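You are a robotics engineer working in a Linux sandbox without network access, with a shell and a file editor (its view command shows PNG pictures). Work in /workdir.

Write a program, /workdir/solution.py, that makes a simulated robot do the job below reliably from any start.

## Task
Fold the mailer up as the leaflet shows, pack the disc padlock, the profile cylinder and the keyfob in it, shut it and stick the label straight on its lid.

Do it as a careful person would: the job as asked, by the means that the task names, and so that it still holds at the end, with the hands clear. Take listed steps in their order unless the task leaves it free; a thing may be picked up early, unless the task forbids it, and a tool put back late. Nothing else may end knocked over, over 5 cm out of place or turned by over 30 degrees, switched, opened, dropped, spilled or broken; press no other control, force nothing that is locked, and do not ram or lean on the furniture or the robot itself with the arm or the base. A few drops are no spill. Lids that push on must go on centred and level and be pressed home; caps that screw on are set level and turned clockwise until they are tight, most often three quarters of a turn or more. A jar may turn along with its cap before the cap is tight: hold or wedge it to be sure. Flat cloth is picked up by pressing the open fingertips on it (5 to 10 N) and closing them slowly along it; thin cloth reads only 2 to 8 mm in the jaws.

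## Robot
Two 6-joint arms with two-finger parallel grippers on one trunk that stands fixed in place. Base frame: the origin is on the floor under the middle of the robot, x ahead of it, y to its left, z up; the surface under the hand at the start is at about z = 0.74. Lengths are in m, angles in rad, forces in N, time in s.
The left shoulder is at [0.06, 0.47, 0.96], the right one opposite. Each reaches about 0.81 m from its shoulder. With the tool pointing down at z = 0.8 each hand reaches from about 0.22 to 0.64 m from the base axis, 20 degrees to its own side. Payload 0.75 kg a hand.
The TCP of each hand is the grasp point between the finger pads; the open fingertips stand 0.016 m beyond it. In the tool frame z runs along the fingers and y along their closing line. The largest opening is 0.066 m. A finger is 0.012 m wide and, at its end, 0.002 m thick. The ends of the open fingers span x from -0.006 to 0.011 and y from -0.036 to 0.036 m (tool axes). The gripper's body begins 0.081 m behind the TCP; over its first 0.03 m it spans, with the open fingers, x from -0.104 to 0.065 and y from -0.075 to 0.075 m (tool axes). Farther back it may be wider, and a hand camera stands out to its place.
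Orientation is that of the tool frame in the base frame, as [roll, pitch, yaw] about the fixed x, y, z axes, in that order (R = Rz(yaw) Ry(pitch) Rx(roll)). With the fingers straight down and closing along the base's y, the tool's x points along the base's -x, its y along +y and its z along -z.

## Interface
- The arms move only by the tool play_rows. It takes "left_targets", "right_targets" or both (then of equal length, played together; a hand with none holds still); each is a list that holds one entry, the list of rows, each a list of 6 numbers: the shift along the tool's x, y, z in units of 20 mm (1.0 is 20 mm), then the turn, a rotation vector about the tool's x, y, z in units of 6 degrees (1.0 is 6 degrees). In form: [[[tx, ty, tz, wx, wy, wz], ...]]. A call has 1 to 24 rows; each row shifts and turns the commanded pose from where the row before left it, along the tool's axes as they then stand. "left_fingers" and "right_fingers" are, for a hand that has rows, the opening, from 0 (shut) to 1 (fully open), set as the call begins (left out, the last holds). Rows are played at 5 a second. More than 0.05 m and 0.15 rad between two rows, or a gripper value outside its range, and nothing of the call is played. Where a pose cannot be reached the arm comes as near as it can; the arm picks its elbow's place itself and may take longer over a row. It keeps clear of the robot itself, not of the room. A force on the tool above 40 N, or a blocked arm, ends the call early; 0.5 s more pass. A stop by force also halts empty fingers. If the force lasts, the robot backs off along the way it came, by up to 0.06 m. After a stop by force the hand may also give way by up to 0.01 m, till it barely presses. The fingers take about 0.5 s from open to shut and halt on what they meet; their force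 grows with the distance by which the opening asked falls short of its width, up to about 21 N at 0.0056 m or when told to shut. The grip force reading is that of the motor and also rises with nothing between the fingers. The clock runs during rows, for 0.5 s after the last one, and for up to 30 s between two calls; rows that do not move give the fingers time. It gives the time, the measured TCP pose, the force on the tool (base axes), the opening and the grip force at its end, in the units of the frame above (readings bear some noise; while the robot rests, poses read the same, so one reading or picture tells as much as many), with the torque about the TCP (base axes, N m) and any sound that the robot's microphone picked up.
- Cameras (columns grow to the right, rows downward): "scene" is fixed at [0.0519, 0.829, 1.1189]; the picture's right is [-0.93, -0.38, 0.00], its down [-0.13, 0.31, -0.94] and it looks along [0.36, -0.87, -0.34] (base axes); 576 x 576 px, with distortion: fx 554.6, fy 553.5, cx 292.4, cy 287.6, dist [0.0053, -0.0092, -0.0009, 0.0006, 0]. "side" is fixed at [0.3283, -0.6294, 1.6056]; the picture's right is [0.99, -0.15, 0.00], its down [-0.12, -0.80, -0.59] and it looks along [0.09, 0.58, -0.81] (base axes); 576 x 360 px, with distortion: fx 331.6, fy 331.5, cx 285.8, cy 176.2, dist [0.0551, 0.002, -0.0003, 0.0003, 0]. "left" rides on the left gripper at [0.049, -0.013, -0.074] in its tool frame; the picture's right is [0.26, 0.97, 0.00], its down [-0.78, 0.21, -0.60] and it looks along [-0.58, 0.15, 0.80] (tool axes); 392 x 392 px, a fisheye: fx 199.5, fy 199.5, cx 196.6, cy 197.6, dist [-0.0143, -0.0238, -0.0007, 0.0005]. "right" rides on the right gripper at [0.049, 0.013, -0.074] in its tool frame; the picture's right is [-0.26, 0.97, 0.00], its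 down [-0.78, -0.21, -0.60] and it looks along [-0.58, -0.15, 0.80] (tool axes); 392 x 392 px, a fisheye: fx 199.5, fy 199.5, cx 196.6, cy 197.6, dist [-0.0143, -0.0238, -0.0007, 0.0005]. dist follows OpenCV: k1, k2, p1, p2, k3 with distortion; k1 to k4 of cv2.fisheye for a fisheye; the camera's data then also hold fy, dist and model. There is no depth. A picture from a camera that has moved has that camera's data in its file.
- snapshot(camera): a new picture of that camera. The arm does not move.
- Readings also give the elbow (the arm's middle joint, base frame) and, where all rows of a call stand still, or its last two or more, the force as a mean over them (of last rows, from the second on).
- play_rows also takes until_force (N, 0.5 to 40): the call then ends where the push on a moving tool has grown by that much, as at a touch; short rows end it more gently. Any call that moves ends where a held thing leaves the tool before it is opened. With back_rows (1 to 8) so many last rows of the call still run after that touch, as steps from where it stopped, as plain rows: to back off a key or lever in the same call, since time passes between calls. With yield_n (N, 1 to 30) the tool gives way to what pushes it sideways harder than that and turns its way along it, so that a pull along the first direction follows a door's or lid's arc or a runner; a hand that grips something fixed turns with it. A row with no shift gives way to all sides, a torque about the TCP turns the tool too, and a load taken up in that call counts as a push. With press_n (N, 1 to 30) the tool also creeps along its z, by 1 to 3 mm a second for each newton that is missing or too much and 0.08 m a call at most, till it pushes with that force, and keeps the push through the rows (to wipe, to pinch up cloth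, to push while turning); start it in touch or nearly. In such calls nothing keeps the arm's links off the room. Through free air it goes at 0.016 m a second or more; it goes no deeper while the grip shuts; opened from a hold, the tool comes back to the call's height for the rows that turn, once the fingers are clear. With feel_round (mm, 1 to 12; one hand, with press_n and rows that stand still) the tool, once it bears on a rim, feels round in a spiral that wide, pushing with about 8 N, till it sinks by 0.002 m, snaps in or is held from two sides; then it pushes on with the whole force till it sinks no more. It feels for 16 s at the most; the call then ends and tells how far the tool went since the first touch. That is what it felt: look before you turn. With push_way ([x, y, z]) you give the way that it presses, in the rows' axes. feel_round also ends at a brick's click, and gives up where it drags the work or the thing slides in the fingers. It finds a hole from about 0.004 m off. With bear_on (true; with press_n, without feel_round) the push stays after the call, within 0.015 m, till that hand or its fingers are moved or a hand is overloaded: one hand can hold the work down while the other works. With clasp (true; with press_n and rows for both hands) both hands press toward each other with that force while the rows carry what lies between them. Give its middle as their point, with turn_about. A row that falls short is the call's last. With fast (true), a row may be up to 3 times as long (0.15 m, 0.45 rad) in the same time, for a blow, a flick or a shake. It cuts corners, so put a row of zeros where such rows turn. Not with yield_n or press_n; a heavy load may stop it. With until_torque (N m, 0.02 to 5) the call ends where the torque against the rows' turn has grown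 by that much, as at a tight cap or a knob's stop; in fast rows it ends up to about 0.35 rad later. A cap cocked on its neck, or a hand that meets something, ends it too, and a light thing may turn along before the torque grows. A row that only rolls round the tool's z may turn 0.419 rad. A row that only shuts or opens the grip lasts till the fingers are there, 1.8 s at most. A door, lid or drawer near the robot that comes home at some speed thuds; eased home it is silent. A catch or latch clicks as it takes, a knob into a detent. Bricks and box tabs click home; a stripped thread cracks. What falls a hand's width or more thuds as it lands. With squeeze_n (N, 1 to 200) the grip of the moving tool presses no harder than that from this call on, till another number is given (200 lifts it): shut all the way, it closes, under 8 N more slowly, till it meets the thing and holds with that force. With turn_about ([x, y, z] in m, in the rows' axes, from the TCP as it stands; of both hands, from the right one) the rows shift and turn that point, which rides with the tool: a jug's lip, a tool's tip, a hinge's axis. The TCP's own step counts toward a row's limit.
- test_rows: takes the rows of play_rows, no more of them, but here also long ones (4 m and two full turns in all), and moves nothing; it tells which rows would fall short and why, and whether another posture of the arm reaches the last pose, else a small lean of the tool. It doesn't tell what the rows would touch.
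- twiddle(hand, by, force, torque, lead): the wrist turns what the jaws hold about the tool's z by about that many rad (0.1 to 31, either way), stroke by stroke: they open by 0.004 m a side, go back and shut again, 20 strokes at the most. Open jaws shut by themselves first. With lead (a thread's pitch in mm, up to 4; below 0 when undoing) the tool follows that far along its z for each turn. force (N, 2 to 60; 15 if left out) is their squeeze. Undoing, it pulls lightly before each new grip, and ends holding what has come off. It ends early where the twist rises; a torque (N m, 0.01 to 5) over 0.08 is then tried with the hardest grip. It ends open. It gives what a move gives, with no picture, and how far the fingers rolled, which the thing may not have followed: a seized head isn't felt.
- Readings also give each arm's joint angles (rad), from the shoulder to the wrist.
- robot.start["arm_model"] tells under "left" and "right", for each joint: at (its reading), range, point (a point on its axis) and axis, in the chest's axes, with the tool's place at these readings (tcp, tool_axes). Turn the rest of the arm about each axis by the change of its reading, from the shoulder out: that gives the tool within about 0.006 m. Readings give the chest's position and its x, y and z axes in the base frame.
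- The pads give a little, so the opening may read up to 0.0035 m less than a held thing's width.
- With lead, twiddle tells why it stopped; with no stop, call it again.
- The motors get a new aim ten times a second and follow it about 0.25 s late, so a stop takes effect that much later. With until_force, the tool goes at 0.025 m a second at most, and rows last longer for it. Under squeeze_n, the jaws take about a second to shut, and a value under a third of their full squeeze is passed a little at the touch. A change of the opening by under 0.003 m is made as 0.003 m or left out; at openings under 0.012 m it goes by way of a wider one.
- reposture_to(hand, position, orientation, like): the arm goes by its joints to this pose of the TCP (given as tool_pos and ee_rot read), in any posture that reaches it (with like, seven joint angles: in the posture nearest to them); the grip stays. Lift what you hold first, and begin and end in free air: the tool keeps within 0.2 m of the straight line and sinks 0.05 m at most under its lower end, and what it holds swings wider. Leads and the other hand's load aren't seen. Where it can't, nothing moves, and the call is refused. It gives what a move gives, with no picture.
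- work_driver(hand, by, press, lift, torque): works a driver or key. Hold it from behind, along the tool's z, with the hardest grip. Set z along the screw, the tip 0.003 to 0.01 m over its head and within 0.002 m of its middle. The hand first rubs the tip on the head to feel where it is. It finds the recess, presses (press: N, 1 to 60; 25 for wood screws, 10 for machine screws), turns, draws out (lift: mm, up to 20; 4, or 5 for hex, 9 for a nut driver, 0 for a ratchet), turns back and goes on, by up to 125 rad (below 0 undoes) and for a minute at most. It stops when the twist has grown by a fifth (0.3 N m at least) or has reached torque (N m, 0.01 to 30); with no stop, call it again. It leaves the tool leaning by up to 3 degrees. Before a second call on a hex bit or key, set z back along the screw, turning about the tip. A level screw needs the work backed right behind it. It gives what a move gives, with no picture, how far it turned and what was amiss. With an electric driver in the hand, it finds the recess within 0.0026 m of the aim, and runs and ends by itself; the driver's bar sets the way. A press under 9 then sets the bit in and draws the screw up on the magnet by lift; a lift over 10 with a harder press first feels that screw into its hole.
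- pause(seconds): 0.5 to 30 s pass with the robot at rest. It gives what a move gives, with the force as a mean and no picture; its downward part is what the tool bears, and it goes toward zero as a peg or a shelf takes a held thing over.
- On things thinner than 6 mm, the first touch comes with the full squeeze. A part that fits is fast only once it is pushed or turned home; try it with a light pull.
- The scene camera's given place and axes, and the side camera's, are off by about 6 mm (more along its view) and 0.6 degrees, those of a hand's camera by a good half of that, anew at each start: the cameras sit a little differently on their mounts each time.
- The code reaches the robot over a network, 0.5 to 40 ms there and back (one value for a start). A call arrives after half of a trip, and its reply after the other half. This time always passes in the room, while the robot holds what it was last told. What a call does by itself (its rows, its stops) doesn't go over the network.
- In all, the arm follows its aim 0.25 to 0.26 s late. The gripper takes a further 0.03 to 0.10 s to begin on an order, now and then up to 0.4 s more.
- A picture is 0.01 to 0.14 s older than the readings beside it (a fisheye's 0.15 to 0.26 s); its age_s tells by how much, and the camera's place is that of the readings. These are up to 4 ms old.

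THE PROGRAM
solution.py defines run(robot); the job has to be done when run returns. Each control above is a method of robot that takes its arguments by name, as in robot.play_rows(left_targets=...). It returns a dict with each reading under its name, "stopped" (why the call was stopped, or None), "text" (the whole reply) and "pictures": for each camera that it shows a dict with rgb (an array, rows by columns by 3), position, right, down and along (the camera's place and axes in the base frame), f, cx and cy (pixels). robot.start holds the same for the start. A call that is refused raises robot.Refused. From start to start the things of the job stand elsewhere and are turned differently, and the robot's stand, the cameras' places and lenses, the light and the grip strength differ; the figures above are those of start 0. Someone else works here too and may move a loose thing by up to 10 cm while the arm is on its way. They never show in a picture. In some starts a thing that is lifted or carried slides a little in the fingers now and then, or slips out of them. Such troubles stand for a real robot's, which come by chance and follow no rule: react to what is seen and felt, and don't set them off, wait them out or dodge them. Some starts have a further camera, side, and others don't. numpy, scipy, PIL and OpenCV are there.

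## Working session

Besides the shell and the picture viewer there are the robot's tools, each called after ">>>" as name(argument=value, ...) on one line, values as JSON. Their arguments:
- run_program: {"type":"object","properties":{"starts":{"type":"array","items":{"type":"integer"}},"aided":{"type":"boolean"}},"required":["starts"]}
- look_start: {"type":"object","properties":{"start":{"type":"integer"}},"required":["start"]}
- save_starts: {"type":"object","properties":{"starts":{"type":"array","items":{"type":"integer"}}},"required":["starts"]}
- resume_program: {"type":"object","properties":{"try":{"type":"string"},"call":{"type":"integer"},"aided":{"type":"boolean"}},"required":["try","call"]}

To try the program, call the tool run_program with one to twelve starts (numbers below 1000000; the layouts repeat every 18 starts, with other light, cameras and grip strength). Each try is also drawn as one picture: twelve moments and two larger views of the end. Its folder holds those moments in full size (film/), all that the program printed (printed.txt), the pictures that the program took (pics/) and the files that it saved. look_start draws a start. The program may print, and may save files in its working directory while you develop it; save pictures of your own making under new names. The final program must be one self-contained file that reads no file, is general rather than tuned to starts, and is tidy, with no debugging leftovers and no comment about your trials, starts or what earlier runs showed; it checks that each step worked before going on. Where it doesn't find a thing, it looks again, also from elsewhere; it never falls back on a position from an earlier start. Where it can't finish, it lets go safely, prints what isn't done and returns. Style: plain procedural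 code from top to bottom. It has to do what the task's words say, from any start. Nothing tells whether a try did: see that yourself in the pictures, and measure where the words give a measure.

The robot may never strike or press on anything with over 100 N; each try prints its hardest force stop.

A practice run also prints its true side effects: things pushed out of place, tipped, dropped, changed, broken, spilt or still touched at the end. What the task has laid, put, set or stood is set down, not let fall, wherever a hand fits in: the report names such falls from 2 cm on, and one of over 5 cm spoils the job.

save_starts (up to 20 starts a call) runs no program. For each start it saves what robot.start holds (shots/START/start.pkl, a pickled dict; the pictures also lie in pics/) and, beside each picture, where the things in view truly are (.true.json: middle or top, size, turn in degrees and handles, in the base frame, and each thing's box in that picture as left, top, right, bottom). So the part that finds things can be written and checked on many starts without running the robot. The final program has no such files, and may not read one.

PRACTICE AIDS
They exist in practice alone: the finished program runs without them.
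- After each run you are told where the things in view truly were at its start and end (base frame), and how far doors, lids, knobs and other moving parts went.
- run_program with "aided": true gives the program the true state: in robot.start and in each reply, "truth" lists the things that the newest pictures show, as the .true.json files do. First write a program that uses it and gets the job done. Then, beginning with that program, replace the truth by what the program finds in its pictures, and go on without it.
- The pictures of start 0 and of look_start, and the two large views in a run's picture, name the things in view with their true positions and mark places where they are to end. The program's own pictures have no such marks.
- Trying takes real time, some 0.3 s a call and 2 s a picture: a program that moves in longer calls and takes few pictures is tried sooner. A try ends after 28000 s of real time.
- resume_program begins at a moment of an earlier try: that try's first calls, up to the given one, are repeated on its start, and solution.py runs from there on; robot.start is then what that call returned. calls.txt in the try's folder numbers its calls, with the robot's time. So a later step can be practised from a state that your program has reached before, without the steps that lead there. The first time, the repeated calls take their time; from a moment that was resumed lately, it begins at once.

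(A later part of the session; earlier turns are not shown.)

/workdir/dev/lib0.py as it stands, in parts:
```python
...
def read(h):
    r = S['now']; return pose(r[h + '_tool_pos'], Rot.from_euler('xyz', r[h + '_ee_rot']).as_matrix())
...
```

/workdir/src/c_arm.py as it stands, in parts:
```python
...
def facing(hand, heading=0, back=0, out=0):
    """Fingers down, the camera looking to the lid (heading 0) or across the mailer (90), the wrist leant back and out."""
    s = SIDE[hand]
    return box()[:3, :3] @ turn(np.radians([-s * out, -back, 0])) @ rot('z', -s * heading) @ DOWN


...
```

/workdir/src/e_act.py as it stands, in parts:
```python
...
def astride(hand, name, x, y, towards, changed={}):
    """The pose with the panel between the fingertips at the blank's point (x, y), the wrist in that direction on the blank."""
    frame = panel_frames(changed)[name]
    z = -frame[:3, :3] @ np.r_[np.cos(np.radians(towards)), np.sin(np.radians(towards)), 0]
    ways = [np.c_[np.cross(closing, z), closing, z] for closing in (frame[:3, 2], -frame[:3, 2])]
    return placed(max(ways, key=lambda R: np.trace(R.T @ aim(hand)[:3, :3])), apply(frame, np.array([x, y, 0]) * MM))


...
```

```bash
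cd /workdir/src; cat c_arm.py d_see.py
```

```text
# ---------------------------------------------------------------- the arms
# The joints are soft, so each command is set ahead of the aim by what friction, weight and a wanted push take up.

USED = [0, 1, 3, 4, 5, 6]
RUB = np.array([2.4, 3.0, 3.0, 2.3, 3.8, 3.0]) / 1000
RUB_PER_LOAD = np.array([0, 1.25, 1.1, 2.5, 0, 0]) / 1000
SAG = np.array([0, 2.05, 2.0, 9.2, 4.5, 5.0]) / 1000
STIFFNESS = np.array([43, 265, 227, 78, 37, 10.4])
DOWN = np.diag([-1.0, 1.0, -1.0])
TIP = np.array([4, 0, 16]) * MM
OPENING = 0.066


def learn_arm(model):
    shoulder_height = UP * S['now']['chest position'][2]
    return {'at': np.array(model['at'])[USED], 'range': np.array(model['range'])[USED],
            'point': np.array(model['point'])[USED] + shoulder_height, 'axis': unit(np.array(model['axis'])[USED]),
            'tool': pose(model['tcp'] + shoulder_height, nearest_rotation(np.array(model['tool_axes']).T))}


def forward(hand, q):
    """Tool pose, its Jacobian and the joints' places."""
    arm, T, points, axes = S['arm'][hand], np.eye(4), [], []
    for point, axis, change in zip(arm['point'], arm['axis'], q - arm['at']):
        points.append(apply(T, point))
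        axes.append(T[:3, :3] @ axis)
        R = turn(axis * change)
        T = T @ pose(point - R @ point, R)
    T, points, axes = T @ arm['tool'], np.array(points), np.array(axes)
    return T, np.r_[np.cross(axes, T[:3, 3] - points).T, axes.T], points


def inverse(hand, T, q):
    """Joint angles near q for the pose T, and by how much they miss it."""
    limits = S['arm'][hand]['range']
    for _ in range(40):
        A, J, _ = forward(hand, q)
        miss = gap(A, T)
        if np.abs(miss).max() < 2e-5:
            break
        step = np.linalg.solve(J.T @ J + 1e-5 * np.eye(6), J.T @ miss)
        q = np.clip(q + step * min(1, 0.4 / np.abs(step).max()), limits[:, 0], limits[:, 1])
    return q, np.linalg.norm(miss[:3]) + 0.1 * np.linalg.norm(miss[3:])


def weight_torques(hand, q):
    T, J, points = forward(hand, q)
    torques = np.zeros(6)
    for centre, count, weight in ((points[2], 2, 7.85), (points[4], 4, 6.87), (apply(T, [-0.01, 0, -0.1]), 6, 8.83)):
        torques[:count] += weight * np.cross(J[3:, :count].T, centre - points[:count]) @ UP * -1
    return torques


def reading(hand):
    return pose(S['now'][hand + '_tool_pos'], Rotation.from_euler('xyz', S['now'][hand + '_ee_rot']).as_matrix())


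def read_joints(hand):
    return inverse(hand, reading(hand), np.array(S['now'][hand + '_joint angles'])[USED])[0]


def width(hand):
    return S['now'][hand + '_gripper_width']


def true_pose(hand, q):
    return nudge(forward(hand, q + S['x'][OFFSETS[hand]])[0], S['x'][FOOT[hand]])


def true_joints(hand, T, q):
    offsets = S['x'][OFFSETS[hand]]
    q, miss = inverse(hand, nudge(T, -S['x'][FOOT[hand]]), q + offsets)
    return q - offsets, miss


def where(hand):
    return true_pose(hand, read_joints(hand))


def aim(hand):
    return true_pose(hand, S['q'][hand])


def take_over(hand, commanded):
    """Go on from where the hand stands, with its command at this pose."""
    q = S['q'][hand] = read_joints(hand)
    torques = weight_torques(hand, q)
    lead = inverse(hand, commanded, q)[0] + SAG * torques - q
    S['commanded'][hand] = commanded
    S['way'][hand] = np.clip(lead / (RUB + RUB_PER_LOAD * abs(torques)), -1, 1)


def repose(hand, T, q=None):
    q = true_joints(hand, T, S['q'][hand] if q is None else q)[0]
    T = forward(hand, q)[0]
    S['now'] = S['robot'].reposture_to(hand=hand, position=T[:3, 3].tolist(), like=np.insert(q, 2, 0).tolist(),
                                       orientation=Rotation.from_matrix(T[:3, :3]).as_euler('xyz').tolist())
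    take_over(hand, T)


def subdivide(paths, step, turn_step):
    """Cut the hands' paths into equally many steps."""
    count = max(len(path) for path in paths.values())
    paths = {hand: path + path[-1:] * (count - len(path)) for hand, path in paths.items()}
    fine = {hand: [] for hand in paths}
    for k in range(1, count):
        gaps = np.array([gap(path[k - 1], path[k]) for path in paths.values()])
        size = max(np.linalg.norm(gaps[:, :3], axis=1).max() / step, np.linalg.norm(gaps[:, 3:], axis=1).max() / turn_step)
        n = max(1, int(np.ceil(size)))
        for hand, path in paths.items():
            fine[hand] += [blend(path[k - 1], path[k], (i + 1) / n) for i in range(n)]
    return fine


def row(A, B):
    D = inv(A) @ B
    return np.r_[D[:3, 3] / 0.02, np.degrees(rotvec(D[:3, :3])) / 6].tolist()


def go(paths, fingers={}, step=0.03, rest=0, **options):
    """Move the hands' true poses along the paths; False where the robot stopped short."""
    paths = {hand: [aim(hand)] + (path if isinstance(path, list) else [path]) for hand, path in paths.items()}
    commands = {}
    for hand, path in subdivide(paths, step, 0.11).items():
        commands[hand] = [S['commanded'][hand]]
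        for T in path:
            q, miss = true_joints(hand, T, S['q'][hand])
            trace('reach', hand, T, q, miss)
            torques = weight_torques(hand, q)
            S['way'][hand] = np.clip(S['way'][hand] + (q - S['q'][hand]) / 0.001, -1, 1)
            S['q'][hand] = q
            commands[hand].append(forward(hand, q + S['way'][hand] * (RUB + RUB_PER_LOAD * abs(torques)) - SAG * torques)[0])
    commands = {hand: [S['commanded'][hand]] + path + path[-1:] * rest for hand, path in subdivide(commands, 0.049, 0.148).items()}
    for first in range(0, len(next(iter(commands.values()))) - 1, 24):
        arguments = dict(options)
        for hand, path in commands.items():
            part = path[first:first + 25]
            arguments[hand + '_targets'] = [[row(A, B) for A, B in zip(part, part[1:])]]
            S['commanded'][hand] = part[-1]
            if hand in fingers:
                arguments[hand + '_fingers'] = float(np.clip(fingers[hand] / OPENING, 0, 1))
        S['now'] = S['robot'].play_rows(**arguments)
        trace('played')
        if S['now']['stopped'] or 'out of reach' in S['now']['text']:
            for hand in HANDS:
                take_over(hand, reading(hand))
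            return False
    return True


def pushing(hand, T, force, point=TIP):
    """The pose to aim for so that a hand held up at T pushes with this force at a point of its own."""
    q = true_joints(hand, T, S['q'][hand])[0]
    J = forward(hand, q + S['x'][OFFSETS[hand]])[1]
    return true_pose(hand, q + J.T @ np.r_[force, np.cross(T[:3, :3] @ point, force)] / STIFFNESS)


def facing(hand, heading=0, back=0, out=0):
    """Fingers down, the camera looking to the lid (heading 0) or across the mailer (90), the wrist leant back and out."""
    s = SIDE[hand]
    return box()[:3, :3] @ turn(np.radians([-s * out, -back, 0])) @ rot('z', -s * heading) @ DOWN


def spot(hand, x, y, z):
    """A point in mm in the mailer's frame, y counted towards that hand's side."""
    return apply(box(), np.array([x, SIDE[hand] * y, z]) * MM)


def placed(R, target, point=TIP):
    return pose(target - R @ point, R)


# ---------------------------------------------------------------- the hand cameras

def block(*layers):
    """Corners of a convex part from layers (z, x from, x to, y from, y to) in mm."""
    return np.array([(x, y, z) for z, x0, x1, y0, y1 in layers for x in (x0, x1) for y in (y0, y1)]) * MM


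FINGER = [block((16, -1.5, 9.5, 0, 1), (-36, -20, 20, 5, 23)),
          block((-36, -20, 20, 5, 23), (-44, -24, 27.5, 6, 27), (-56, -28, 28.5, 7, 27), (-70, -24, 22, 7, 27))]
FINGER_EDGES = [((9.1, 0.37, 16), (15.6, 14.13, -16), -1, 16), ((6.6, 0, 16), (1.55, 0, 16), 1, 4),
                ((-2.6, 0.4, 11.5), (-21.25, 5.57, -40), 1, 16)]
PALM = [block((-66, -25, 35, -72, 72), (-95, -35, 38, -72, 72)), block((-88, -98, -62, -22, 22), (-130, -106, -66, -22, 22)),
        block((-110, -70, 0, -15, 15), (-130, -70, 0, -15, 15)), block((-68, 38, 60, -27, 27), (-92, 35, 65, -27, 27)),
        block((-95, -24, 24, -24, 24), (-230, -24, 24, -24, 24))]


def finger_parts(opening):
    return [(part + [0, opening / 2, 0]) * [1, s, 1] for part in FINGER for s in (1, -1)]


def camera_pose(picture):
    return pose(picture['position'], nearest_rotation(np.stack([picture[k] for k in ('right', 'down', 'along')], 1)))


def pixels(picture, camera, points):
    Q = apply(inv(camera), points)
    radius, k = np.hypot(Q[..., 0], Q[..., 1]) + 1e-12, picture['dist']
    t = np.minimum(np.arctan2(radius, Q[..., 2]), 1.5)
    scale = t * (1 + k[0] * t ** 2 + k[1] * t ** 4 + k[2] * t ** 6 + k[3] * t ** 8) / radius
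    return Q[..., :2] * scale[..., None] * [picture['f'], picture['fy']] + [picture['cx'], picture['cy']]


def sample(image, uv):
    flat = uv.reshape(1, -1, 2).astype(np.float32)
    parts = [cv2.remap(image, flat[:, i:i + 30000], None, cv2.INTER_LINEAR)[0] for i in range(0, flat.shape[1], 30000)]
    return np.concatenate(parts).reshape(uv.shape[:-1] + image.shape[2:])


def picture_of(hand):
    picture = dict(S['robot'].snapshot(camera=hand)['pictures'][hand])
    picture.update(hand=hand, q=read_joints(hand), opening=width(hand),
                   other=(read_joints(OTHER[hand]), width(OTHER[hand])))
    S['mount'].setdefault(hand, inv(reading(hand)) @ camera_pose(picture))
    trace('picture', picture)
    return picture


def camera_of(picture):
    return true_pose(picture['hand'], picture['q']) @ S['mount'][picture['hand']]


def clear_view(picture):
    """Mask of the pixels that neither hand hides."""
    hand, mask = picture['hand'], np.zeros(picture['rgb'].shape[:2], np.uint8)
    cv2.circle(mask, (int(picture['cx']), int(picture['cy'])), 205, 1, -1)
    mask[352:] = 0
    other = inv(true_pose(hand, picture['q'])) @ true_pose(OTHER[hand], picture['other'][0])
    parts = finger_parts(picture['opening']) + [apply(other, part) for part in finger_parts(picture['other'][1]) + PALM]
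    t = np.linspace(0, 1, 5)[:, None, None, None]
    for part in parts:
        uv = pixels(picture, S['mount'][hand], (part[:, None] * t + part[None] * (1 - t)).reshape(-1, 3))
        if (np.linalg.norm(uv - [picture['cx'], picture['cy']], axis=1) < 215).any():
            cv2.fillConvexPoly(mask, cv2.convexHull(uv.astype(np.int32)), 0)
    return cv2.erode(mask, np.ones((7, 7), np.uint8), borderValue=0)


def cardness(picture):
    """High on card, low on the table and the fingers."""
    return cv2.GaussianBlur(picture['rgb'].astype(np.float32), (0, 0), 0.6) @ np.float32([1.0, 0.3, -0.8])


def find_edges(image, mask, uv, normals, reach, either_way=False):
    """How far along its normal each point has the image's best fall, and how strong that is."""
    steps = np.arange(-reach - 1.5, reach + 1.6, 0.5)
    line = uv[:, None] + steps[:, None] * normals[:, None]
    values = sample(image, line)
    fall, steps = (values[:, :-4] - values[:, 4:]) * sample(mask, line)[:, 2:-2], steps[2:-2]
    fall = np.where(np.reshape(either_way, (-1, 1)), abs(fall), fall)
    k = (fall * np.exp(-0.5 * (steps / reach) ** 2))[:, 1:-1].argmax(1) + 1
    before, best, after = (fall[np.arange(len(k)), k + i] for i in (-1, 0, 1))
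    offsets = steps[k] + np.clip(0.25 * (after - before) / np.maximum(2 * best - before - after, 1e-3), -0.5, 0.5)
    return offsets, np.where(abs(offsets) < reach, best, 0)


def across(picture, camera, points, tangents):
    """Pixels of points on edges, the edges' normals there, and how a point's motion moves it along that normal."""
    uv = pixels(picture, camera, points)
    slopes = np.stack([pixels(picture, camera, points + step * 1e-5) - uv for step in np.eye(3)], -1) / 1e-5
    along = np.einsum('nij,nj->ni', slopes, tangents)
    normals = unit(np.c_[along[:, 1], -along[:, 0]])
    return uv, normals, np.einsum('ni,nij->nj', normals, slopes)


def robust_step(J, offsets, prior, away, noise):
    """Least squares step that shrugs off stray edges; 'away' is how far the estimate already lies from the prior's mean."""
    step = np.zeros(J.shape[1])
    for scale in (4, 2, 1, 1):
        weights = 1 / (1 + ((offsets - J @ step) / (noise * scale)) ** 2) / (2 * noise) ** 2
        normal = (J.T * weights) @ J
        covariance = np.linalg.solve(np.eye(len(step)) + prior @ normal, prior)
        step = covariance @ (J.T @ (weights * (offsets + J @ away))) - away
    return step, covariance


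def fit_mount(hand, pictures):
    """Find how the camera sits on the hand from the outline of its own fingers against the card."""
    given, shift = S['mount'][hand], np.zeros(6)
    for reach in (20, 12, 8, 5, 3, 2):
        camera, rows, offsets = nudge(given, shift), [], []
        for picture in pictures:
            image = cv2.GaussianBlur(-picture['rgb'][..., 0].astype(np.float32), (0, 0), 0.7)
            for s in (1, -1):
                for a, b, sign, count in FINGER_EDGES:
                    a, b = ((np.array(p) * MM + [0, picture['opening'] / 2, 0]) * [1, s, 1] for p in (a, b))
                    points = np.linspace(a, b, count + 1)[1:]
                    uv, normals, slopes = across(picture, camera, points, np.tile(-s * sign * (b - a), (count, 1)))
                    found, strength = find_edges(image, np.ones(image.shape, np.uint8), uv, normals, reach)
                    rows.append(-np.c_[slopes, np.cross(points - camera[:3, 3], slopes)][strength > 35])
                    offsets.append(found[strength > 35])
        prior = np.diag([0.004] * 3 + [0.004] * 3) ** 2
        shift += robust_step(np.concatenate(rows), np.concatenate(offsets), prior, shift, max(0.25, reach / 8))[0]
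    S['mount'][hand] = nudge(given, shift)


def make_rim():
    """Points along the panels' outlines and the slots: panel, place, outward normal, and whether it is a slot."""
    rim = []
    for i, name in enumerate(NAMES):
        outline = PANELS[name][3]
        for a, b in zip(outline, np.roll(outline, -1, 0)):
            count, along = max(1, int(np.linalg.norm(b - a) / 0.004)), unit(b - a)
            rim += [np.r_[i, a + (b - a) * (k + 0.5) / count, along[1], -along[0], 0] for k in range(count)]
    for slot in SLOTS:
        for s in (1, -1):
            rim += [np.r_[0, slot + [x * MM, s * 0.0024], 0, -s, 1] for x in (-9, -4.5, 0, 4.5, 9)]
            rim += [np.r_[0, slot + [s * 0.0128, 0], -s, 0, 1]] * 2
    return np.array(rim)


RIM = make_rim()


def card_along(frames, eye, points, own):
    """How far from the eye, as a share of the way to each point, the first panel other than the point's own lies."""
    nearest = np.full(len(points), np.inf)
    for i, name in enumerate(NAMES):
        back = inv(frames[name])
        start, ends = apply(back, eye), apply(back, points)
        share = start[2] / (start[2] - ends[:, 2] + 1e-12)
        hit = (share > 0) & (own != i) & inside(PANELS[name][3], start + share[:, None] * (ends - start))
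        nearest[hit] = np.minimum(nearest[hit], share[hit])
    return nearest


def visible_edges(eye):
    """The mailer's edges as seen from the eye: panel, point, direction (card on its one side), and whether card lies behind."""
    frames, own, slot = panel_frames(), RIM[:, 0].astype(int), RIM[:, 5] > 0
    T = np.array([frames[name] for name in NAMES])[own]
    points = T[:, :3, 3] + np.einsum('nij,nj->ni', T[:, :3, :2], RIM[:, 1:3])
    outward = np.einsum('nij,nj->ni', T[:, :3, :2], RIM[:, 3:5])
    near_face = T[:, :3, 2] * np.sign(((eye - points) * T[:, :3, 2]).sum(1))[:, None]
    far_edge = (((points - eye) * outward).sum(1) > 0) | slot
    tangents = np.cross(outward, near_face)
    points = points + near_face * np.where(far_edge, CARD / 2, -CARD / 2)[:, None]
    distance = np.linalg.norm(points - eye, axis=1)
    beside = points + unit(np.cross(tangents, eye - points)) * -0.004
    hidden = card_along(frames, eye, points, own) < 1 - 0.008 / distance
    behind = (card_along(frames, eye, beside, own) - 1) * distance
    keep = ~hidden & (slot | (behind > 0.012))
    return own[keep], points[keep], tangents[keep], (np.isfinite(behind) & ~slot)[keep]


def fit_mailer(picture, reaches=(10, 6, 4, 3, 2)):
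    """Correct the arm's, the mailer's and the folds' estimates by one picture; gives the share of the edges that fit."""
    hand, count = picture['hand'], len(S['x'])
    image, mask = cardness(picture), clear_view(picture)
    start, wobble = S['x'].copy(), np.zeros(6)
    prior = np.diag(np.r_[np.zeros(count), [0.0008] * 3, [0.003] * 3] ** 2)
    prior[:count, :count] = S['P']
    for reach in reaches:
        camera, frames = nudge(camera_of(picture), wobble), panel_frames()
        own, points, tangents, on_card = visible_edges(camera[:3, 3])
        uv, normals, slopes = across(picture, camera, points, tangents)
        offsets, strength = find_edges(image, mask, uv, normals, reach, on_card)
        seen = sample(mask, uv) > 0
        J = np.zeros((len(points), count + 6))
        J[:, count:] = -np.c_[slopes, np.cross(points - camera[:3, 3], slopes)]
        T, joint_motion, _ = forward(hand, picture['q'] + S['x'][OFFSETS[hand]])
        J[:, OFFSETS[hand]] = -np.c_[slopes, np.cross(points - T[:3, 3], slopes)] @ joint_motion
        J[:, FOOT[hand]] = -slopes
        J[:, PLACE] = np.c_[slopes[:, :2], np.cross(points - box()[:3, 3], slopes)[:, 2]]
        for i, name in enumerate(NAMES):
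            while name != 'base':
                parent, point, axis, _ = PANELS[name]
                arms = points[own == i] - apply(frames[name], point)
                J[own == i, FOLD[name]] = np.cross(arms, slopes[own == i]) @ frames[name][:3, :3] @ axis
                name = parent
        good = seen & (strength > np.where(on_card, 5, 14))
        step, covariance = robust_step(J[good], offsets[good], prior, np.r_[S['x'] - start, wobble], max(0.4, reach / 6))
        S['x'] += step[:count]
        wobble += step[count:]
    S['P'] = (covariance + covariance.T)[:count, :count] / 2
    fits = good & (abs(offsets - J @ step) < 1.2)
    trace('fit', picture, uv, seen, fits, on_card, mask, wobble)
    return fits[seen & ~on_card].mean() if (seen & ~on_card).any() else 0.0


def begin(robot):
    spread = np.r_[np.radians([1, 0.4, 0.4, 3, 2, 2.5]), 0.008, 0.004, 0.001]
    S.update(robot=robot, now=robot.start, q={}, commanded={}, way={}, mount={}, x=np.zeros(21 + len(NAMES)),
             P=np.diag(np.r_[spread, spread, 0.03, 0.03, 0.1, np.zeros(len(NAMES))] ** 2))
    S['arm'] = {hand: learn_arm(robot.start['arm_model'][hand]) for hand in HANDS}
    for hand in HANDS:
        take_over(hand, reading(hand))




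GRID = np.stack(np.meshgrid(np.arange(0, 0.8, 0.004), np.arange(-0.6, 0.6, 0.004), indexing='ij'), -1)


def search_blank(pictures):
    """Match the flat blank's outline to the table as seen from above; gives how much of it was seen in place."""
    votes = np.zeros(GRID.shape[:2], np.float32)
    for picture in pictures:
        uv = pixels(picture, camera_of(picture), np.dstack([GRID, np.full(votes.shape, TABLE)]))
        red, green, blue = np.moveaxis(sample(picture['rgb'].astype(np.float32), uv), -1, 0)
        votes += np.where((red > 1.15 * blue + 8) & (red > green), 1, -1) * sample(clear_view(picture), uv)
    votes, best = np.pad(np.sign(votes), 90), (-1,)
    for yaw in np.radians(np.arange(-90, 91, 3)):
        shape = np.zeros((181, 181), np.uint8)
        for _, _, _, outline in PANELS.values():
            cv2.fillPoly(shape, [np.round(outline @ turn(yaw * UP)[:2, :2].T / 0.004 + 90).astype(np.int32)[:, ::-1].copy()], 1)
        shape = 2 * np.float32(shape) - cv2.dilate(shape, np.ones((21, 21), np.uint8))
        scores = cv2.matchTemplate(votes, shape, cv2.TM_CCORR) / abs(shape).sum()
        best = max(best, (scores.max(), *GRID[np.unravel_index(scores.argmax(), scores.shape)], yaw))
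    S['x'][PLACE] = best[1:]
    return best[0]
```

```bash
cd /workdir/src; cat z_dbg.py e_act.py x_cal.py x9.py fake.py mk.sh
```

```text
import pickle
np.set_printoptions(precision=4, suppress=True, linewidth=200)
LOG = []
def state(): return {k: pickle.loads(pickle.dumps(v)) for k, v in S.items() if k not in ('robot', 'now')}
WORST = {}
def cloud(parts):
    t = np.linspace(0, 1, 5)[:, None, None, None]
    return np.concatenate([np.unique((p[:, None] * t + p[None] * (1 - t)).reshape(-1, 3).round(4), axis=0) for p in parts])
def clearances(hand, T):
    from scipy.spatial import cKDTree
    if 'palm' not in CACHE: CACHE['palm'] = cloud(PALM)
    palm = apply(T, CACHE['palm']); allp = np.r_[palm, apply(T, cloud(finger_parts(width(hand))))]
    other = apply(aim(OTHER[hand]), np.r_[CACHE['palm'], cloud(finger_parts(width(OTHER[hand])))])
    out = {'table': palm[:, 2].min() - TABLE, 'slab': np.maximum(allp[:, 0] - 0.18, allp[:, 2] - 0.833).min(),
           'other': cKDTree(other).query(allp)[0].min() - 0.008}
    if 'feeder' in CACHE:
        p = apply(inv(CACHE['feeder']), allp); out['feeder'] = np.max([abs(p[:, 0]) - 0.05, abs(p[:, 1]) - 0.06, p[:, 2]], axis=0).min()
    return out
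CACHE = {}
def warn(*a):
    key = (a[0], a[1], S['now']['clock'])
    if key not in CACHE and CACHE.get('n', 0) < 14: print('  ', S['now']['clock'], *a); CACHE['n'] = CACHE.get('n', 0) + 1
    CACHE[key] = 1
def trace(what, *a):
    if what == 'reach':
        hand, T, q, miss = a
        lim = S['arm'][hand]['range']
        at = np.round(apply(inv(box()) @ T, TIP) * 1000)
        if miss > 0.002: warn('UNREACHABLE', hand, at, round(miss, 4), np.round(q, 2))
        elif (np.minimum(q - lim[:, 0], lim[:, 1] - q) < 0.07).any() or abs(q - S['q'][hand]).max() > 0.45: warn('NEAR LIMIT/JUMP', hand, at, np.round(q, 2), np.round(q - S['q'][hand], 2))
        elif q[2] < 0.3: warn('STRETCHED', hand, at, np.round(q, 2))
        for k, v in clearances(hand, T).items():
            if v < WORST.get((hand, k), (9,))[0]: WORST[hand, k] = (v, np.round(apply(inv(box()) @ T, TIP) * 1000))
    elif what == 'played':
        for (hand, k), (v, at) in WORST.items():
            if v < 0.008: warn('CLOSE ' + k, hand, round(v * 1000), at)
        WORST.clear()
        r = S['now']
        extra = [l for l in r['text'].split('\n') if l and not l.startswith(('clock', 'left_', 'right_', 'chest', 'left joints', 'right joints', 'stops so far', 'stopped in'))]
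        if extra or r['stopped']: print('   !', r['clock'], r['stopped'], extra)
        LOG.append(('move', {k: v for k, v in r.items() if k not in ('pictures', 'truth')}, {h: S['q'][h].copy() for h in HANDS}))
    elif what == 'picture':
        LOG.append(('picture', a[0], state(), S['now']['clock']))
    elif what == 'fit':
        picture, uv, seen, fits, on_card, mask, wobble = a
        im = cv2.resize(picture['rgb'][:, :, ::-1], None, fx=2, fy=2)
        im[cv2.resize(mask, None, fx=2, fy=2) == 0] //= 2
        for u, f, c in zip(uv[seen], fits[seen], on_card[seen]): cv2.circle(im, (int(u[0] * 2 + 1), int(u[1] * 2 + 1)), 1, ((255, 200, 0) if c else (0, 255, 0)) if f else ((255, 0, 255) if c else (0, 0, 255)), -1)
        S['nfit'] = S.get('nfit', 0) + 1
        cv2.imwrite('fit%03d.jpg' % S['nfit'], im); S['wobble'] = wobble
def dump(): pickle.dump(LOG, open('log.pkl', 'wb'))
def short(n): return n[7:].replace('front wall', 'front').replace('back wall', 'back').replace('tuck flap', 'tuck').replace('lid wing', 'wing')
def brief(A): return ' '.join('%s=%d' % (n if ' ' not in n else ''.join(w[0] for w in n.split()).upper(), round(A[n])) for n in NAMES if n in A and abs(A[n]) > 1.5)
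def tell(tag='', cams=('scene',)):
    t = {}
    for cam in cams:
        r = S['robot'].snapshot(camera=cam); t.update({x['name']: x for x in r.get('truth', [])})
    m = t.get('mailer', {}); S['truth'] = t
    A = {short(n): v['now'] for n, v in t.items() if 'moves' in v and short(n) in FOLD}
    LOG.append(('truth', A, m, S['now']['clock']))
    off = '' if not m else '(%d %d %d tilt %d)' % (*np.round((np.array(m['centre'][:2]) - S['x'][PLACE][:2]) * 1000), round(m['yaw'] + 90 - np.degrees(S['x'][PLACE][2])), m['tilt'])
    print(tag, 't%d' % S['now']['clock'], off, brief(A))
    return A
def true_place(things):
    t = {x['name']: x for x in things}; c = np.array(t['mailer']['centre'])
    return c[0], c[1], np.radians(t['mailer']['yaw'] + 90)
def show(hand, tag=''):
    D = gap(aim(hand), where(hand)); r = S['now']
    print(tag, hand[0], 't', r['clock'], 'tip', np.round(apply(inv(box()) @ where(hand), TIP) * 1000, 1), 'real-aim', np.round(D[:3] * 1000, 1), np.round(np.degrees(D[3:]), 1), 'F', r[hand + '_ft_force'], 'w', width(hand))




# ---------------------------------------------------------------- working the card

def leading(R, direction, opening=0.0):
    """The corner of the fingertips that is foremost in that direction."""
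    x, y, _ = np.tanh(6 * R.T @ direction)
    return TIP + [x * 0.0055, y * (opening / 2 + 0.001), 0]


def crease(name, changed={}):
    """A point on the panel's crease and the crease's direction."""
    frame = panel_frames(changed)[name]
    return apply(frame, PANELS[name][1]), frame[:3, :3] @ PANELS[name][2]


def on_panel(name, degrees, x, y, lift=0.0):
    """Where the blank's point (x, y), lifted off the card's middle plane, is with the panel folded so far (mm)."""
    return apply(panel_frames({name: degrees})[name], np.array([x, y, lift]) * MM)


def hold(hand, x, y, out, force=16, opening=0.05):
    """Press the mailer to the table with both fingertips."""
    R = facing(hand, 90, 0, out)
    tip = leading(R, -UP) * [1, 0, 1]
    T = placed(R, spot(hand, x, y, 3), tip)
    go({hand: [nudge(T, UP * 0.09), nudge(T, UP * 0.004)]}, {hand: opening})
    go({hand: [T, pushing(hand, T, -UP * force, tip)]}, step=0.004)
    S['held'][hand] = T


def let_go(hand, rise=0.09):
    T = S['held'].pop(hand)
    go({hand: [T, nudge(T, UP * 0.004), nudge(T, UP * rise)]})


def flick(hand, name, x, y, R, degrees, force=6):
    """Raise a panel that lies flat by the friction of a fingertip against its edge."""
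    point, axis = crease(name)
    edge = on_panel(name, 0, x, y, -0.5)
    outward = unit(edge - point - axis * ((edge - point) @ axis))
    tip = TIP + [0, np.sign(R[:, 1] @ outward) * OPENING / 2, 0]
    T = placed(R, edge, tip)
    go({hand: [nudge(T, outward * 0.006 + UP * 0.05), nudge(T, outward * 0.005 + UP * 0.004)]}, {hand: OPENING})
    go({hand: [pushing(hand, nudge(T, outward * 0.004), -UP * 4, tip), pushing(hand, T, -UP * 3 - outward * (force + 1), tip)]}, step=0.004, rest=1)
    print('   edge', np.round((apply(where(hand), tip) - edge) @ np.c_[outward, UP] * 1000, 1))
    path = []
    for a in np.r_[0, 1, 2, 4, 6, np.linspace(9, degrees, int(degrees / 6))]:
        radial = turn(axis * np.radians(a)) @ outward
        T = placed(R, on_panel(name, a, x, y, -0.5), tip)
        path.append(pushing(hand, T, -radial * force + np.cross(axis, radial) * 1.0, tip))
    go({hand: path})
    tell('flicked')
    go({hand: [T, nudge(T, radial * 0.012), nudge(T, radial * 0.012 + UP * 0.02)]})
    expect(name, degrees * 0.52 - 3, 8)


def sweep(hand, name, x, y, start, end, stances):
    """Poses in which the shut fingertips bear on the panel's outer face at the blank's point (x, y) as it folds.
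    Each stance is a fold angle with the hand's heading and its leans back and out."""
    poses, stances = [], np.array(stances, float)
    for a in np.linspace(start, end, int(abs(end - start) / 8) + 2):
        R = facing(hand, *[np.interp(a, stances[:, 0], column) for column in stances.T[1:]])
        poses.append(placed(R, on_panel(name, a, x, y, -1.5), leading(R, panel_frames({name: a})[name][:3, 2])))
    return poses


def astride(hand, name, x, y, towards, changed={}):
    """The pose with the panel between the fingertips at the blank's point (x, y), the wrist in that direction on the blank."""
    frame = panel_frames(changed)[name]
    z = -frame[:3, :3] @ np.r_[np.cos(np.radians(towards)), np.sin(np.radians(towards)), 0]
    ways = [np.c_[np.cross(closing, z), closing, z] for closing in (frame[:3, 2], -frame[:3, 2])]
    return placed(max(ways, key=lambda R: np.trace(R.T @ aim(hand)[:3, :3])), apply(frame, np.array([x, y, 0]) * MM))


def drawn_back(T, distance):
    return T @ pose([0, 0, -distance])


def steer(hand, name, grip, names, stages):
    """Carry a pinched panel so that these creases pass through the stages' angles."""
    path = []
    for a, b in zip(np.array(stages[:-1]), np.array(stages[1:])):
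        for degrees in np.linspace(a, b, int(abs(b - a).max() / 6) + 2)[1:]:
            path.append(panel_frames(dict(zip(names, degrees)))[name] @ grip)
    return go({hand: path})


def wait(seconds):
    S['now'] = S['robot'].pause(seconds=seconds)


def drag(x, y, yaw, at):
    """Slide the mailer over the table under both hands."""
    start, grips = S['x'][PLACE].copy(), {}
    for hand in HANDS:
        grips[hand] = placed(box()[:3, :3].T @ facing(hand, 0, 10, 15), spot(hand, *at, 3))
    go({hand: [nudge(T, UP * 0.09), nudge(T, UP * 0.004)] for hand, T in grips.items()}, dict.fromkeys(HANDS, 0))
    go({hand: [T, pushing(hand, T, -UP * 10)] for hand, T in grips.items()}, step=0.004)
    before = [apply(inv(box()) @ where(hand), TIP) for hand in HANDS]
    paths = {hand: [] for hand in HANDS}
    for t in np.linspace(0, 1, 9)[1:]:
        last, S['x'][PLACE] = box(), start + t * (np.array([x, y, yaw]) - start)
        for hand, T in grips.items():
            step = apply(box() @ inv(last) @ T, TIP) - apply(T, TIP)
            grips[hand] = nudge(T, step)
            paths[hand].append(pushing(hand, grips[hand], -UP * 10 + unit(step) * min(4, np.linalg.norm(step) / 0.001)))
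    slack = {hand: unit(path[-1][:3, 3] - path[0][:3, 3]) * 0.006 for hand, path in paths.items()}
    go({hand: [nudge(T, slack[hand]) for T in path] for hand, path in paths.items()}, step=0.012, rest=1)
    after = [apply(where(hand), TIP) - slack[hand] for hand in HANDS]
    yaw = np.angle(complex(*(after[0] - after[1])[:2]) / complex(*(before[0] - before[1])[:2]))
    S['x'][PLACE] = np.r_[(np.mean(after, 0) - turn(yaw * UP) @ np.mean(before, 0))[:2], yaw]
    go({hand: [where(hand), nudge(where(hand), UP * 0.005), nudge(where(hand), UP * 0.09)] for hand in HANDS})
    may_have_slid(0.015)


def calibrate(robot):
    begin(robot); S['held'] = {}
    for hand, s in SIDE.items(): repose(hand, pose([0.33, s * 0.17, 0.99], DOWN))
    search_blank([picture_of(hand) for hand in HANDS])
    go({hand: pose([0.36, s * 0.3, 0.95], DOWN) for hand, s in SIDE.items()})
    c = box()[:3, 3]
    for hand, s in SIDE.items():
        pictures = []
        for x, y, z, heading, out, opening in ((0.08, 0.05, 0.19, 0, 10, 0.066), (0.10, 0.10, 0.15, 90, 0, 0.066), (0.06, 0.13, 0.08, 90, 30, 0.033), (0.06, 0.16, 0.08, 0, 35, 0.066)):
            go({hand: pose(c + [x, s * y, z], box()[:3, :3].T @ facing(hand, heading, 0, out))}, {hand: opening}, rest=2)
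            pictures.append(picture_of(hand))
        fit_mount(hand, pictures)
        print(hand, [round(float(fit_mailer(p, (30, 25, 15, 8, 5, 3, 2) if k < 2 else (15, 8, 5, 3, 2))), 2) for k, p in enumerate(pictures)])
        go({hand: [nudge(aim(hand), UP * 0.05), pose([0.38, s * 0.25, 0.92], DOWN)]})
def look(hand, T=None, reaches=(12, 8, 5, 3, 2)):
    if T is not None: go({hand: T}, {hand: OPENING}, rest=2)
    share = fit_mailer(picture_of(hand), reaches)
    print('look', hand, round(float(share), 2), np.round(S['x'][PLACE], 3), brief({n: angle(n) for n in NAMES}))
BACK = [(0, 90, 0, 42), (20, 90, 0, 55), (40, 90, -5, 65), (60, 90, -18, 65), (90, 90, -25, 57), (120, 90, -20, 45), (150, 90, -10, 30)]
def run(robot):
    calibrate(robot)
    for _ in range(3):
        drag(0.30, 0.03, 0, (95, 125)); tell('dragged')
        look('left', placed(facing('left', 90, 0, 10), spot('left', 130, 150, 150)), (25, 15, 8, 5, 3, 2))
        look('right', placed(facing('right', 90, 0, 10), spot('right', 100, 150, 110))); tell('looked')
        if (abs(S['x'][PLACE] - [0.3, 0.03, 0]) < [0.012, 0.015, 0.09]).all(): break
    hold('right', 165, 50, 35)
    flick('left', 'left wing', 200, 150.6, facing('left', 0, 0, 18), 80); tell('released')
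    let_go('right')
    hold('right', -20, 60, 30)
    go({'left': placed(facing('left', 0, -20, 35), spot('left', 190, 150, 75))}, {'left': 0.028})
    T = astride('left', 'left wing', 158, 116, 60, {'left wing': 43})
    go({'left': [drawn_back(T, 0.06), T]}, step=0.015)
    go({'left': T}, {'left': 0}, rest=3); tell('pinched'); print(width('left'))
    grip = inv(panel_frames({'left wing': 43})['left wing']) @ T
    names = ('back', 'lid', 'left wing')
    steer('left', 'left wing', grip, names, [(0, 0, 43), (40, 0, 35), (88, -15, 15)]); tell('88', ('scene', 'side')); wait(5)
    steer('left', 'left wing', grip, names, [(88, -15, 15), (45, -5, 25)]); tell('45')
    let_go('right'); tell('free')
    hold('right', -10, 165, 42)
    last = (45, -5, 25)
    for stage in [(90, -20, 15), (120, -35, 10), (140, -50, 10), (160, -65, 10)]:
        steer('left', 'left wing', grip, names, [last, stage]); last = stage; tell(str(stage))
    tell('top', ('scene', 'side')); wait(15); tell('held')
    steer('left', 'left wing', grip, names, [last, (88, -30, 10)]); tell('back')
    go({'left': aim('left')}, {'left': 0.04}, rest=2); go({'left': drawn_back(aim('left'), 0.07)}); tell('released')
    dump()
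"""Offline dry run: perfect arms, no vision.  usage: fake.py START"""
import sys, pickle, numpy as np
from scipy.spatial.transform import Rotation
sys.path.insert(0,'/workdir/dev'); import util
G={}; exec(compile(open('/workdir/solution.py').read(),'solution.py','exec'),G); S=G['S']
k=int(sys.argv[1]); start=pickle.load(open(f'/workdir/shots/{k}/start.pkl','rb')); th=util.truth(k); start['truth']=list(th.values())
class R:
    class Refused(Exception): pass
    def __init__(s): s.start=start; s.now=dict(start); s.now['clock']=0; s.calls=0
    def out(s):
        s.calls+=1
        for h in G['HANDS']:
            q=S['q'][h]; T=G['forward'](h,q)[0]
            s.now[h+'_tool_pos']=T[:3,3]; s.now[h+'_ee_rot']=Rotation.from_matrix(T[:3,:3]).as_euler('xyz'); s.now[h+'_joint angles']=np.insert(q,2,0)
        s.now.update(stopped=None,text=''); return dict(s.now)
    def play_rows(s,**a):
        for h in G['HANDS']:
            if h+'_fingers' in a: s.now[h+'_gripper_width']=a[h+'_fingers']*0.066
        s.now['clock']=round(s.now['clock']+0.5+0.2*len(a.get('left_targets',a.get('right_targets'))[0]),1); return s.out()
    def reposture_to(s,hand,position,orientation,like):
        T=G['pose'](position,Rotation.from_euler('xyz',orientation).as_matrix())
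        S['q'][hand]=G['inverse'](hand,T,np.delete(like,2))[0]; return s.out()
    def pause(s,seconds): s.now['clock']+=seconds; return s.out()
    def snapshot(s,camera): return dict(s.now,truth=[])
G['FAKE']=True
G['picture_of']=lambda hand:{'hand':hand}
G['fit_mount']=lambda *a:None
G['fit_mailer']=lambda *a,**k:1.0
G['search_blank']=lambda p:(S['x'].__setitem__(G['PLACE'],G['true_place'](start['truth'])),1.0)[1]
G['dump']=lambda:None
G['tell']=lambda tag='',*a,**k:print('--',tag) or {}
G['show']=lambda *a,**k:None
if 'label' in th: G['CACHE']['feeder']=G['pose'](th['label']['centre'],G['rot']('z',th['label']['yaw']))@G['pose']([0,0.012,0])
r=R(); G['run'](r); print('calls',r.calls,'time',r.now['clock'])
#!/bin/bash
cd /workdir/src; cat a_geo.py b_model.py c_arm.py d_see.py z_dbg.py e_act.py x_cal.py "$@" > ../solution.py
```

```bash
cd /workdir; cat src/x10.py; ls v | head -80; ls runs; cat dev/lg.py dev/mont.py dev/l1.py; python3 dev/l1.py
```

```text
def truth_xy():
    t = {x['name']: x for x in S['robot'].snapshot(camera='scene')['truth']}; m = t['mailer']
    return np.array(m['centre'][:2]), m['yaw'] + 90
def run(robot):
    calibrate(robot)
    hand = 'left'; sign = 1
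    for heading, back, out, opening in ((0, 10, 15, 0), (90, 0, 30, 0.05), (90, 0, 0, 0.05), (90, 0, 12, 0.05), (-90, 0, 25, 0.05)):
        res = []
        for force in (3, 6, 12, 6):
            c0, y0 = truth_xy(); S['x'][PLACE] = np.r_[c0, np.radians(y0)]
            R = facing(hand, heading, back, out); tip = leading(R, -UP) * [1, 0, 1]
            T = placed(R, spot(hand, 20, 10, 3), tip)
            go({hand: [nudge(T, UP * 0.03), nudge(T, UP * 0.004)]}, {hand: opening})
            go({hand: [T, pushing(hand, T, -UP * force, tip)]}, step=0.004)
            a = apply(where(hand), tip); d = np.array([0, sign * 0.05, 0]); sign = -sign
            go({hand: [pushing(hand, nudge(T, d * t), -UP * force, tip) for t in np.linspace(0.1, 1, 6)]}, rest=1)
            b = apply(where(hand), tip); c1, y1 = truth_xy()
            go({hand: [where(hand), nudge(where(hand), UP * 0.04)]})
            res.append('F%d tip %d box %d yaw %d;' % (force, np.linalg.norm(b - a) * 1000, np.linalg.norm(c1 - c0) * 1000, y1 - y0))
        print(heading, back, out, opening, *res)
a.png
a1.png
a11.png
a14.png
a8.png
all_side0.png
all_side1.png
cal1.png
fit001.jpg
fit002.jpg
fit003.jpg
fit004.jpg
fit005.jpg
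fit006.jpg
fit007.jpg
fit008.jpg
fit009.jpg
fit010.jpg
fit011.jpg
fit012.jpg
fit013.jpg
fit014.jpg
fit015.jpg
fit016.jpg
fit017.jpg
fit018.jpg
fit019.jpg
fit020.jpg
fit021.jpg
fit022.jpg
fit023.jpg
fit024.jpg
fit025.jpg
fit026.jpg
fit027.jpg
fit028.jpg
fit029.jpg
fit030.jpg
fit031.jpg
fit032.jpg
fit033.jpg
fit034.jpg
fit035.jpg
fit036.jpg
fit037.jpg
fit038.jpg
fit039.jpg
fit040.jpg
fit041.jpg
fit042.jpg
fit043.jpg
fit044.jpg
fit045.jpg
fit046.jpg
fit047.jpg
fit048.jpg
fit049.jpg
fit050.jpg
fit051.jpg
fit052.jpg
fit053.jpg
fit054.jpg
fit055.jpg
fit056.jpg
fit057.jpg
fit058.jpg
fit059.jpg
fit060.jpg
fit061.jpg
fit062.jpg
fit063.jpg
fit064.jpg
fit065.jpg
fit066.jpg
fit067.jpg
fit068.jpg
fit069.jpg
fit070.jpg
fit071.jpg
fit072.jpg
002_start0
003_start0
004_start0
005_start0
005_start13
005_start8
006_start0
007_start0
008_start1
008_start11
008_start14
008_start8
009_start8
010_start8
011_start8
012_start8
013_start8
014_start8
015_start8
016_start8
017_start0
017_start8
018_start12
019_start14
019_start5
020_start12
import sys,pickle,numpy as np,glob
G={}; d=glob.glob(f'/workdir/runs/{sys.argv[1]}*')[int(sys.argv[4]) if len(sys.argv)>4 else 0]; exec(open(d+'/solution.py').read(),G); S=G['S']
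G['trace']=lambda *a:None
L=pickle.load(open(d+'/log.pkl','rb')); t0,t1=float(sys.argv[2]),float(sys.argv[3])
for e in L:
    if e[0]=='picture': S.update(e[2]); G['fit_mailer'](e[1]) if e[3]>36 else 0
    if e[0]=='move' and t0<=e[1]['clock']<=t1:
        S['now']=e[1]; S['q']=e[2]
        for h in G['HANDS']: G['show'](h)
    if e[0]=='truth' and t0<=e[3]<=t1: print(e[3],{k:v for k,v in e[1].items() if abs(v)>0.5})
import sys,cv2,numpy as np,glob
# mont.py OUT COLS SIZE files...
out,cols,size=sys.argv[1],int(sys.argv[2]),int(sys.argv[3]); ims=[]
for f in sys.argv[4:]:
    im=cv2.imread(f); s=size/im.shape[1]; im=cv2.resize(im,None,fx=s,fy=s,interpolation=cv2.INTER_AREA if s<1 else cv2.INTER_CUBIC)
    cv2.putText(im,f.split('/')[-1][:-4],(3,14),0,0.5,(0,255,255),1); ims.append(im)
h=max(i.shape[0] for i in ims); ims=[cv2.copyMakeBorder(i,0,h-i.shape[0],0,size-i.shape[1],0) for i in ims]
while len(ims)%cols: ims.append(ims[0]*0)
cv2.imwrite(out,np.vstack([np.hstack(ims[i:i+cols]) for i in range(0,len(ims),cols)]))
from util import *
for i in range(18):
    th=truth(i); c,a=true_box(th)
    f=lambda n:'(%.2f,%5.2f,%4d)'%(th[n]['centre'][0],th[n]['centre'][1],th[n]['yaw']) if n in th else '-'
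    print('%2d box (%.2f,%5.2f,%3d)'%(i,c[0],c[1],np.degrees(a)),'pad',f('disc padlock'),'cyl',f('profile cylinder'),'fob',f('keyfob'),'label',f('label'))
 0 box (0.30,-0.06, -8) pad (0.34, 0.29, 136) cyl (0.46, 0.40,  71) fob (0.55, 0.23, -11) label (0.44,-0.39,-122)
 1 box (0.33, 0.01,-28) pad (0.65, 0.17,  54) cyl (0.37, 0.35, 133) fob (0.60, 0.35, -87) label (0.63,-0.39, -56)
 2 box (0.29,-0.01, 27) pad (0.58, 0.33,  41) cyl (0.44, 0.35, 134) fob (0.49, 0.26, -22) label (0.57,-0.32,-121)
 3 box (0.27, 0.14,-14) pad (0.44, 0.44,  42) cyl (0.48, 0.29, 109) fob (0.60, 0.20, 162) label (0.53,-0.28,-101)
 4 box (0.27, 0.14,-10) pad (0.40, 0.33,  36) cyl (0.43, 0.48, 145) fob (0.56, 0.42, 130) label (0.47,-0.29, -71)
 5 box (0.33, 0.08, 12) pad (0.54, 0.30,  28) cyl (0.52, 0.43,-169) fob (0.65, 0.29,  92) label (0.46,-0.34, -91)
 6 box (0.27,-0.01,-16) pad (0.37, 0.32,  -1) cyl (0.60, 0.25, -83) fob (0.49, 0.14,-140) label (0.53,-0.34,-102)
 7 box (0.29,-0.01, 36) pad (0.28, 0.34, 102) cyl (0.42, 0.29,  34) fob (0.59, 0.24,  98) label (0.43,-0.37, -93)
 8 box (0.30,-0.04, -3) pad (0.33, 0.38,  69) cyl (0.63, 0.30, -52) fob (0.56, 0.17,   8) label (0.46,-0.37, -82)
 9 box (0.30, 0.05, 10) pad (0.36, 0.40,  43) cyl (0.46, 0.34,   2) fob (0.56, 0.30,-168) label (0.47,-0.32, -57)
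10 box (0.30, 0.06,-34) pad (0.46, 0.39,-151) cyl (0.63, 0.40, 115) fob (0.50, 0.30,-157) label (0.47,-0.33, -83)
11 box (0.34, 0.02, 27) pad (0.41, 0.39,  44) cyl (0.48, 0.30,  14) fob (0.68, 0.32, -61) label (0.58,-0.31, -95)
12 box (0.34, 0.00, 25) pad (0.69, 0.41,  -6) cyl (0.54, 0.30, 146) fob (0.68, 0.22,  13) label (0.50,-0.33, -95)
13 box (0.28, 0.02,  3) pad (0.25, 0.35, 103) cyl (0.49, 0.28,  80) fob (0.61, 0.18,  89) label (0.45,-0.35,-114)
14 box (0.30, 0.08,  7) pad (0.53, 0.31,-169) cyl (0.41, 0.32, -10) fob (0.63, 0.39,  85) label (0.61,-0.26,-101)
15 box (0.32, 0.01, 31) pad (0.51, 0.30,  32) cyl (0.26, 0.37,-112) fob (0.63, 0.25,  68) label (0.42,-0.28,-121)
16 box (0.28, 0.03,  1) pad (0.32, 0.39, -54) cyl (0.50, 0.36,  54) fob (0.48, 0.26, -86) label (0.48,-0.38,-125)
17 box (0.28, 0.10,-32) pad (0.46, 0.31,-139) cyl (0.62, 0.41, 127) fob (0.62, 0.21, 121) label (0.52,-0.27, -94)
```

View /workdir/start0/pics/000_scene.png

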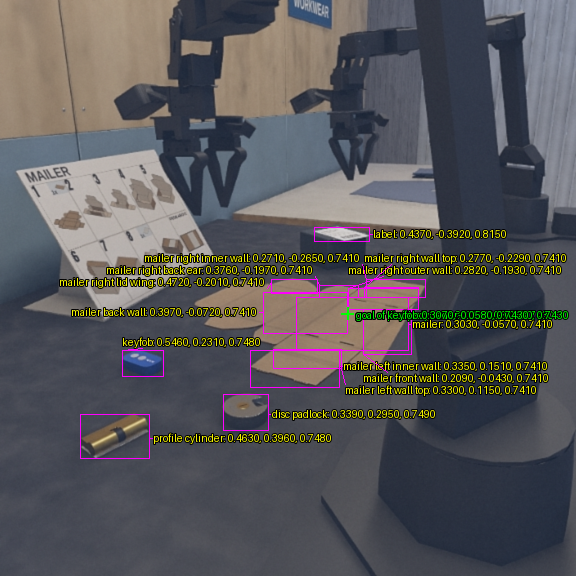

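```bash
cd /workdir/src; python3 - <<'E'
s=open('x9.py').read()
s=s.replace("facing('left', 0, 0, 18), 80)","facing('left', 0, 0, 18), 90)")
s=s.replace("{'left': 0.028}","{'left': 0.034}")
s=s.replace("T = astride('left', 'left wing', 158, 116, 60, {'left wing': 43})","T = astride('left', 'left wing', 165, 120, 72, {'left wing': 50})")
s=s.replace("{'left wing': 43}","{'left wing': 50}").replace("(0, 0, 43)","(0, 0, 50)")
s=s.replace("[(90, -20, 15), (120, -35, 10), (140, -50, 10), (160, -65, 10)]","[(90, -20, 15), (120, -40, 10), (140, -55, 10), (158, -70, 10)]")
open('x9.py','w').write(s)
E
./mk.sh x9.py; python3 fake.py 12
```

```text
left [1.0, 1.0, 1.0, 1.0]
right [1.0, 1.0, 1.0, 1.0]
-- dragged
look left 1.0 [ 0.296  0.031 -0.057] 
look right 1.0 [ 0.296  0.031 -0.057] 
-- looked
   edge [-36.6  -0.8]
-- flicked
-- released
-- pinched
0.0
-- 88
-- 45
-- free
-- (90, -20, 15)
-- (120, -40, 10)
-- (140, -55, 10)
   97.5 NEAR LIMIT/JUMP left [ -2. 120.  68.] [ 0.49  0.58  2.44  2.13  1.18 -2.99] [ 0.01  0.02  0.01  0.02  0.01 -0.04]
-- (158, -70, 10)
-- top
-- held
-- back
-- released
calls 45 time 118.9
```

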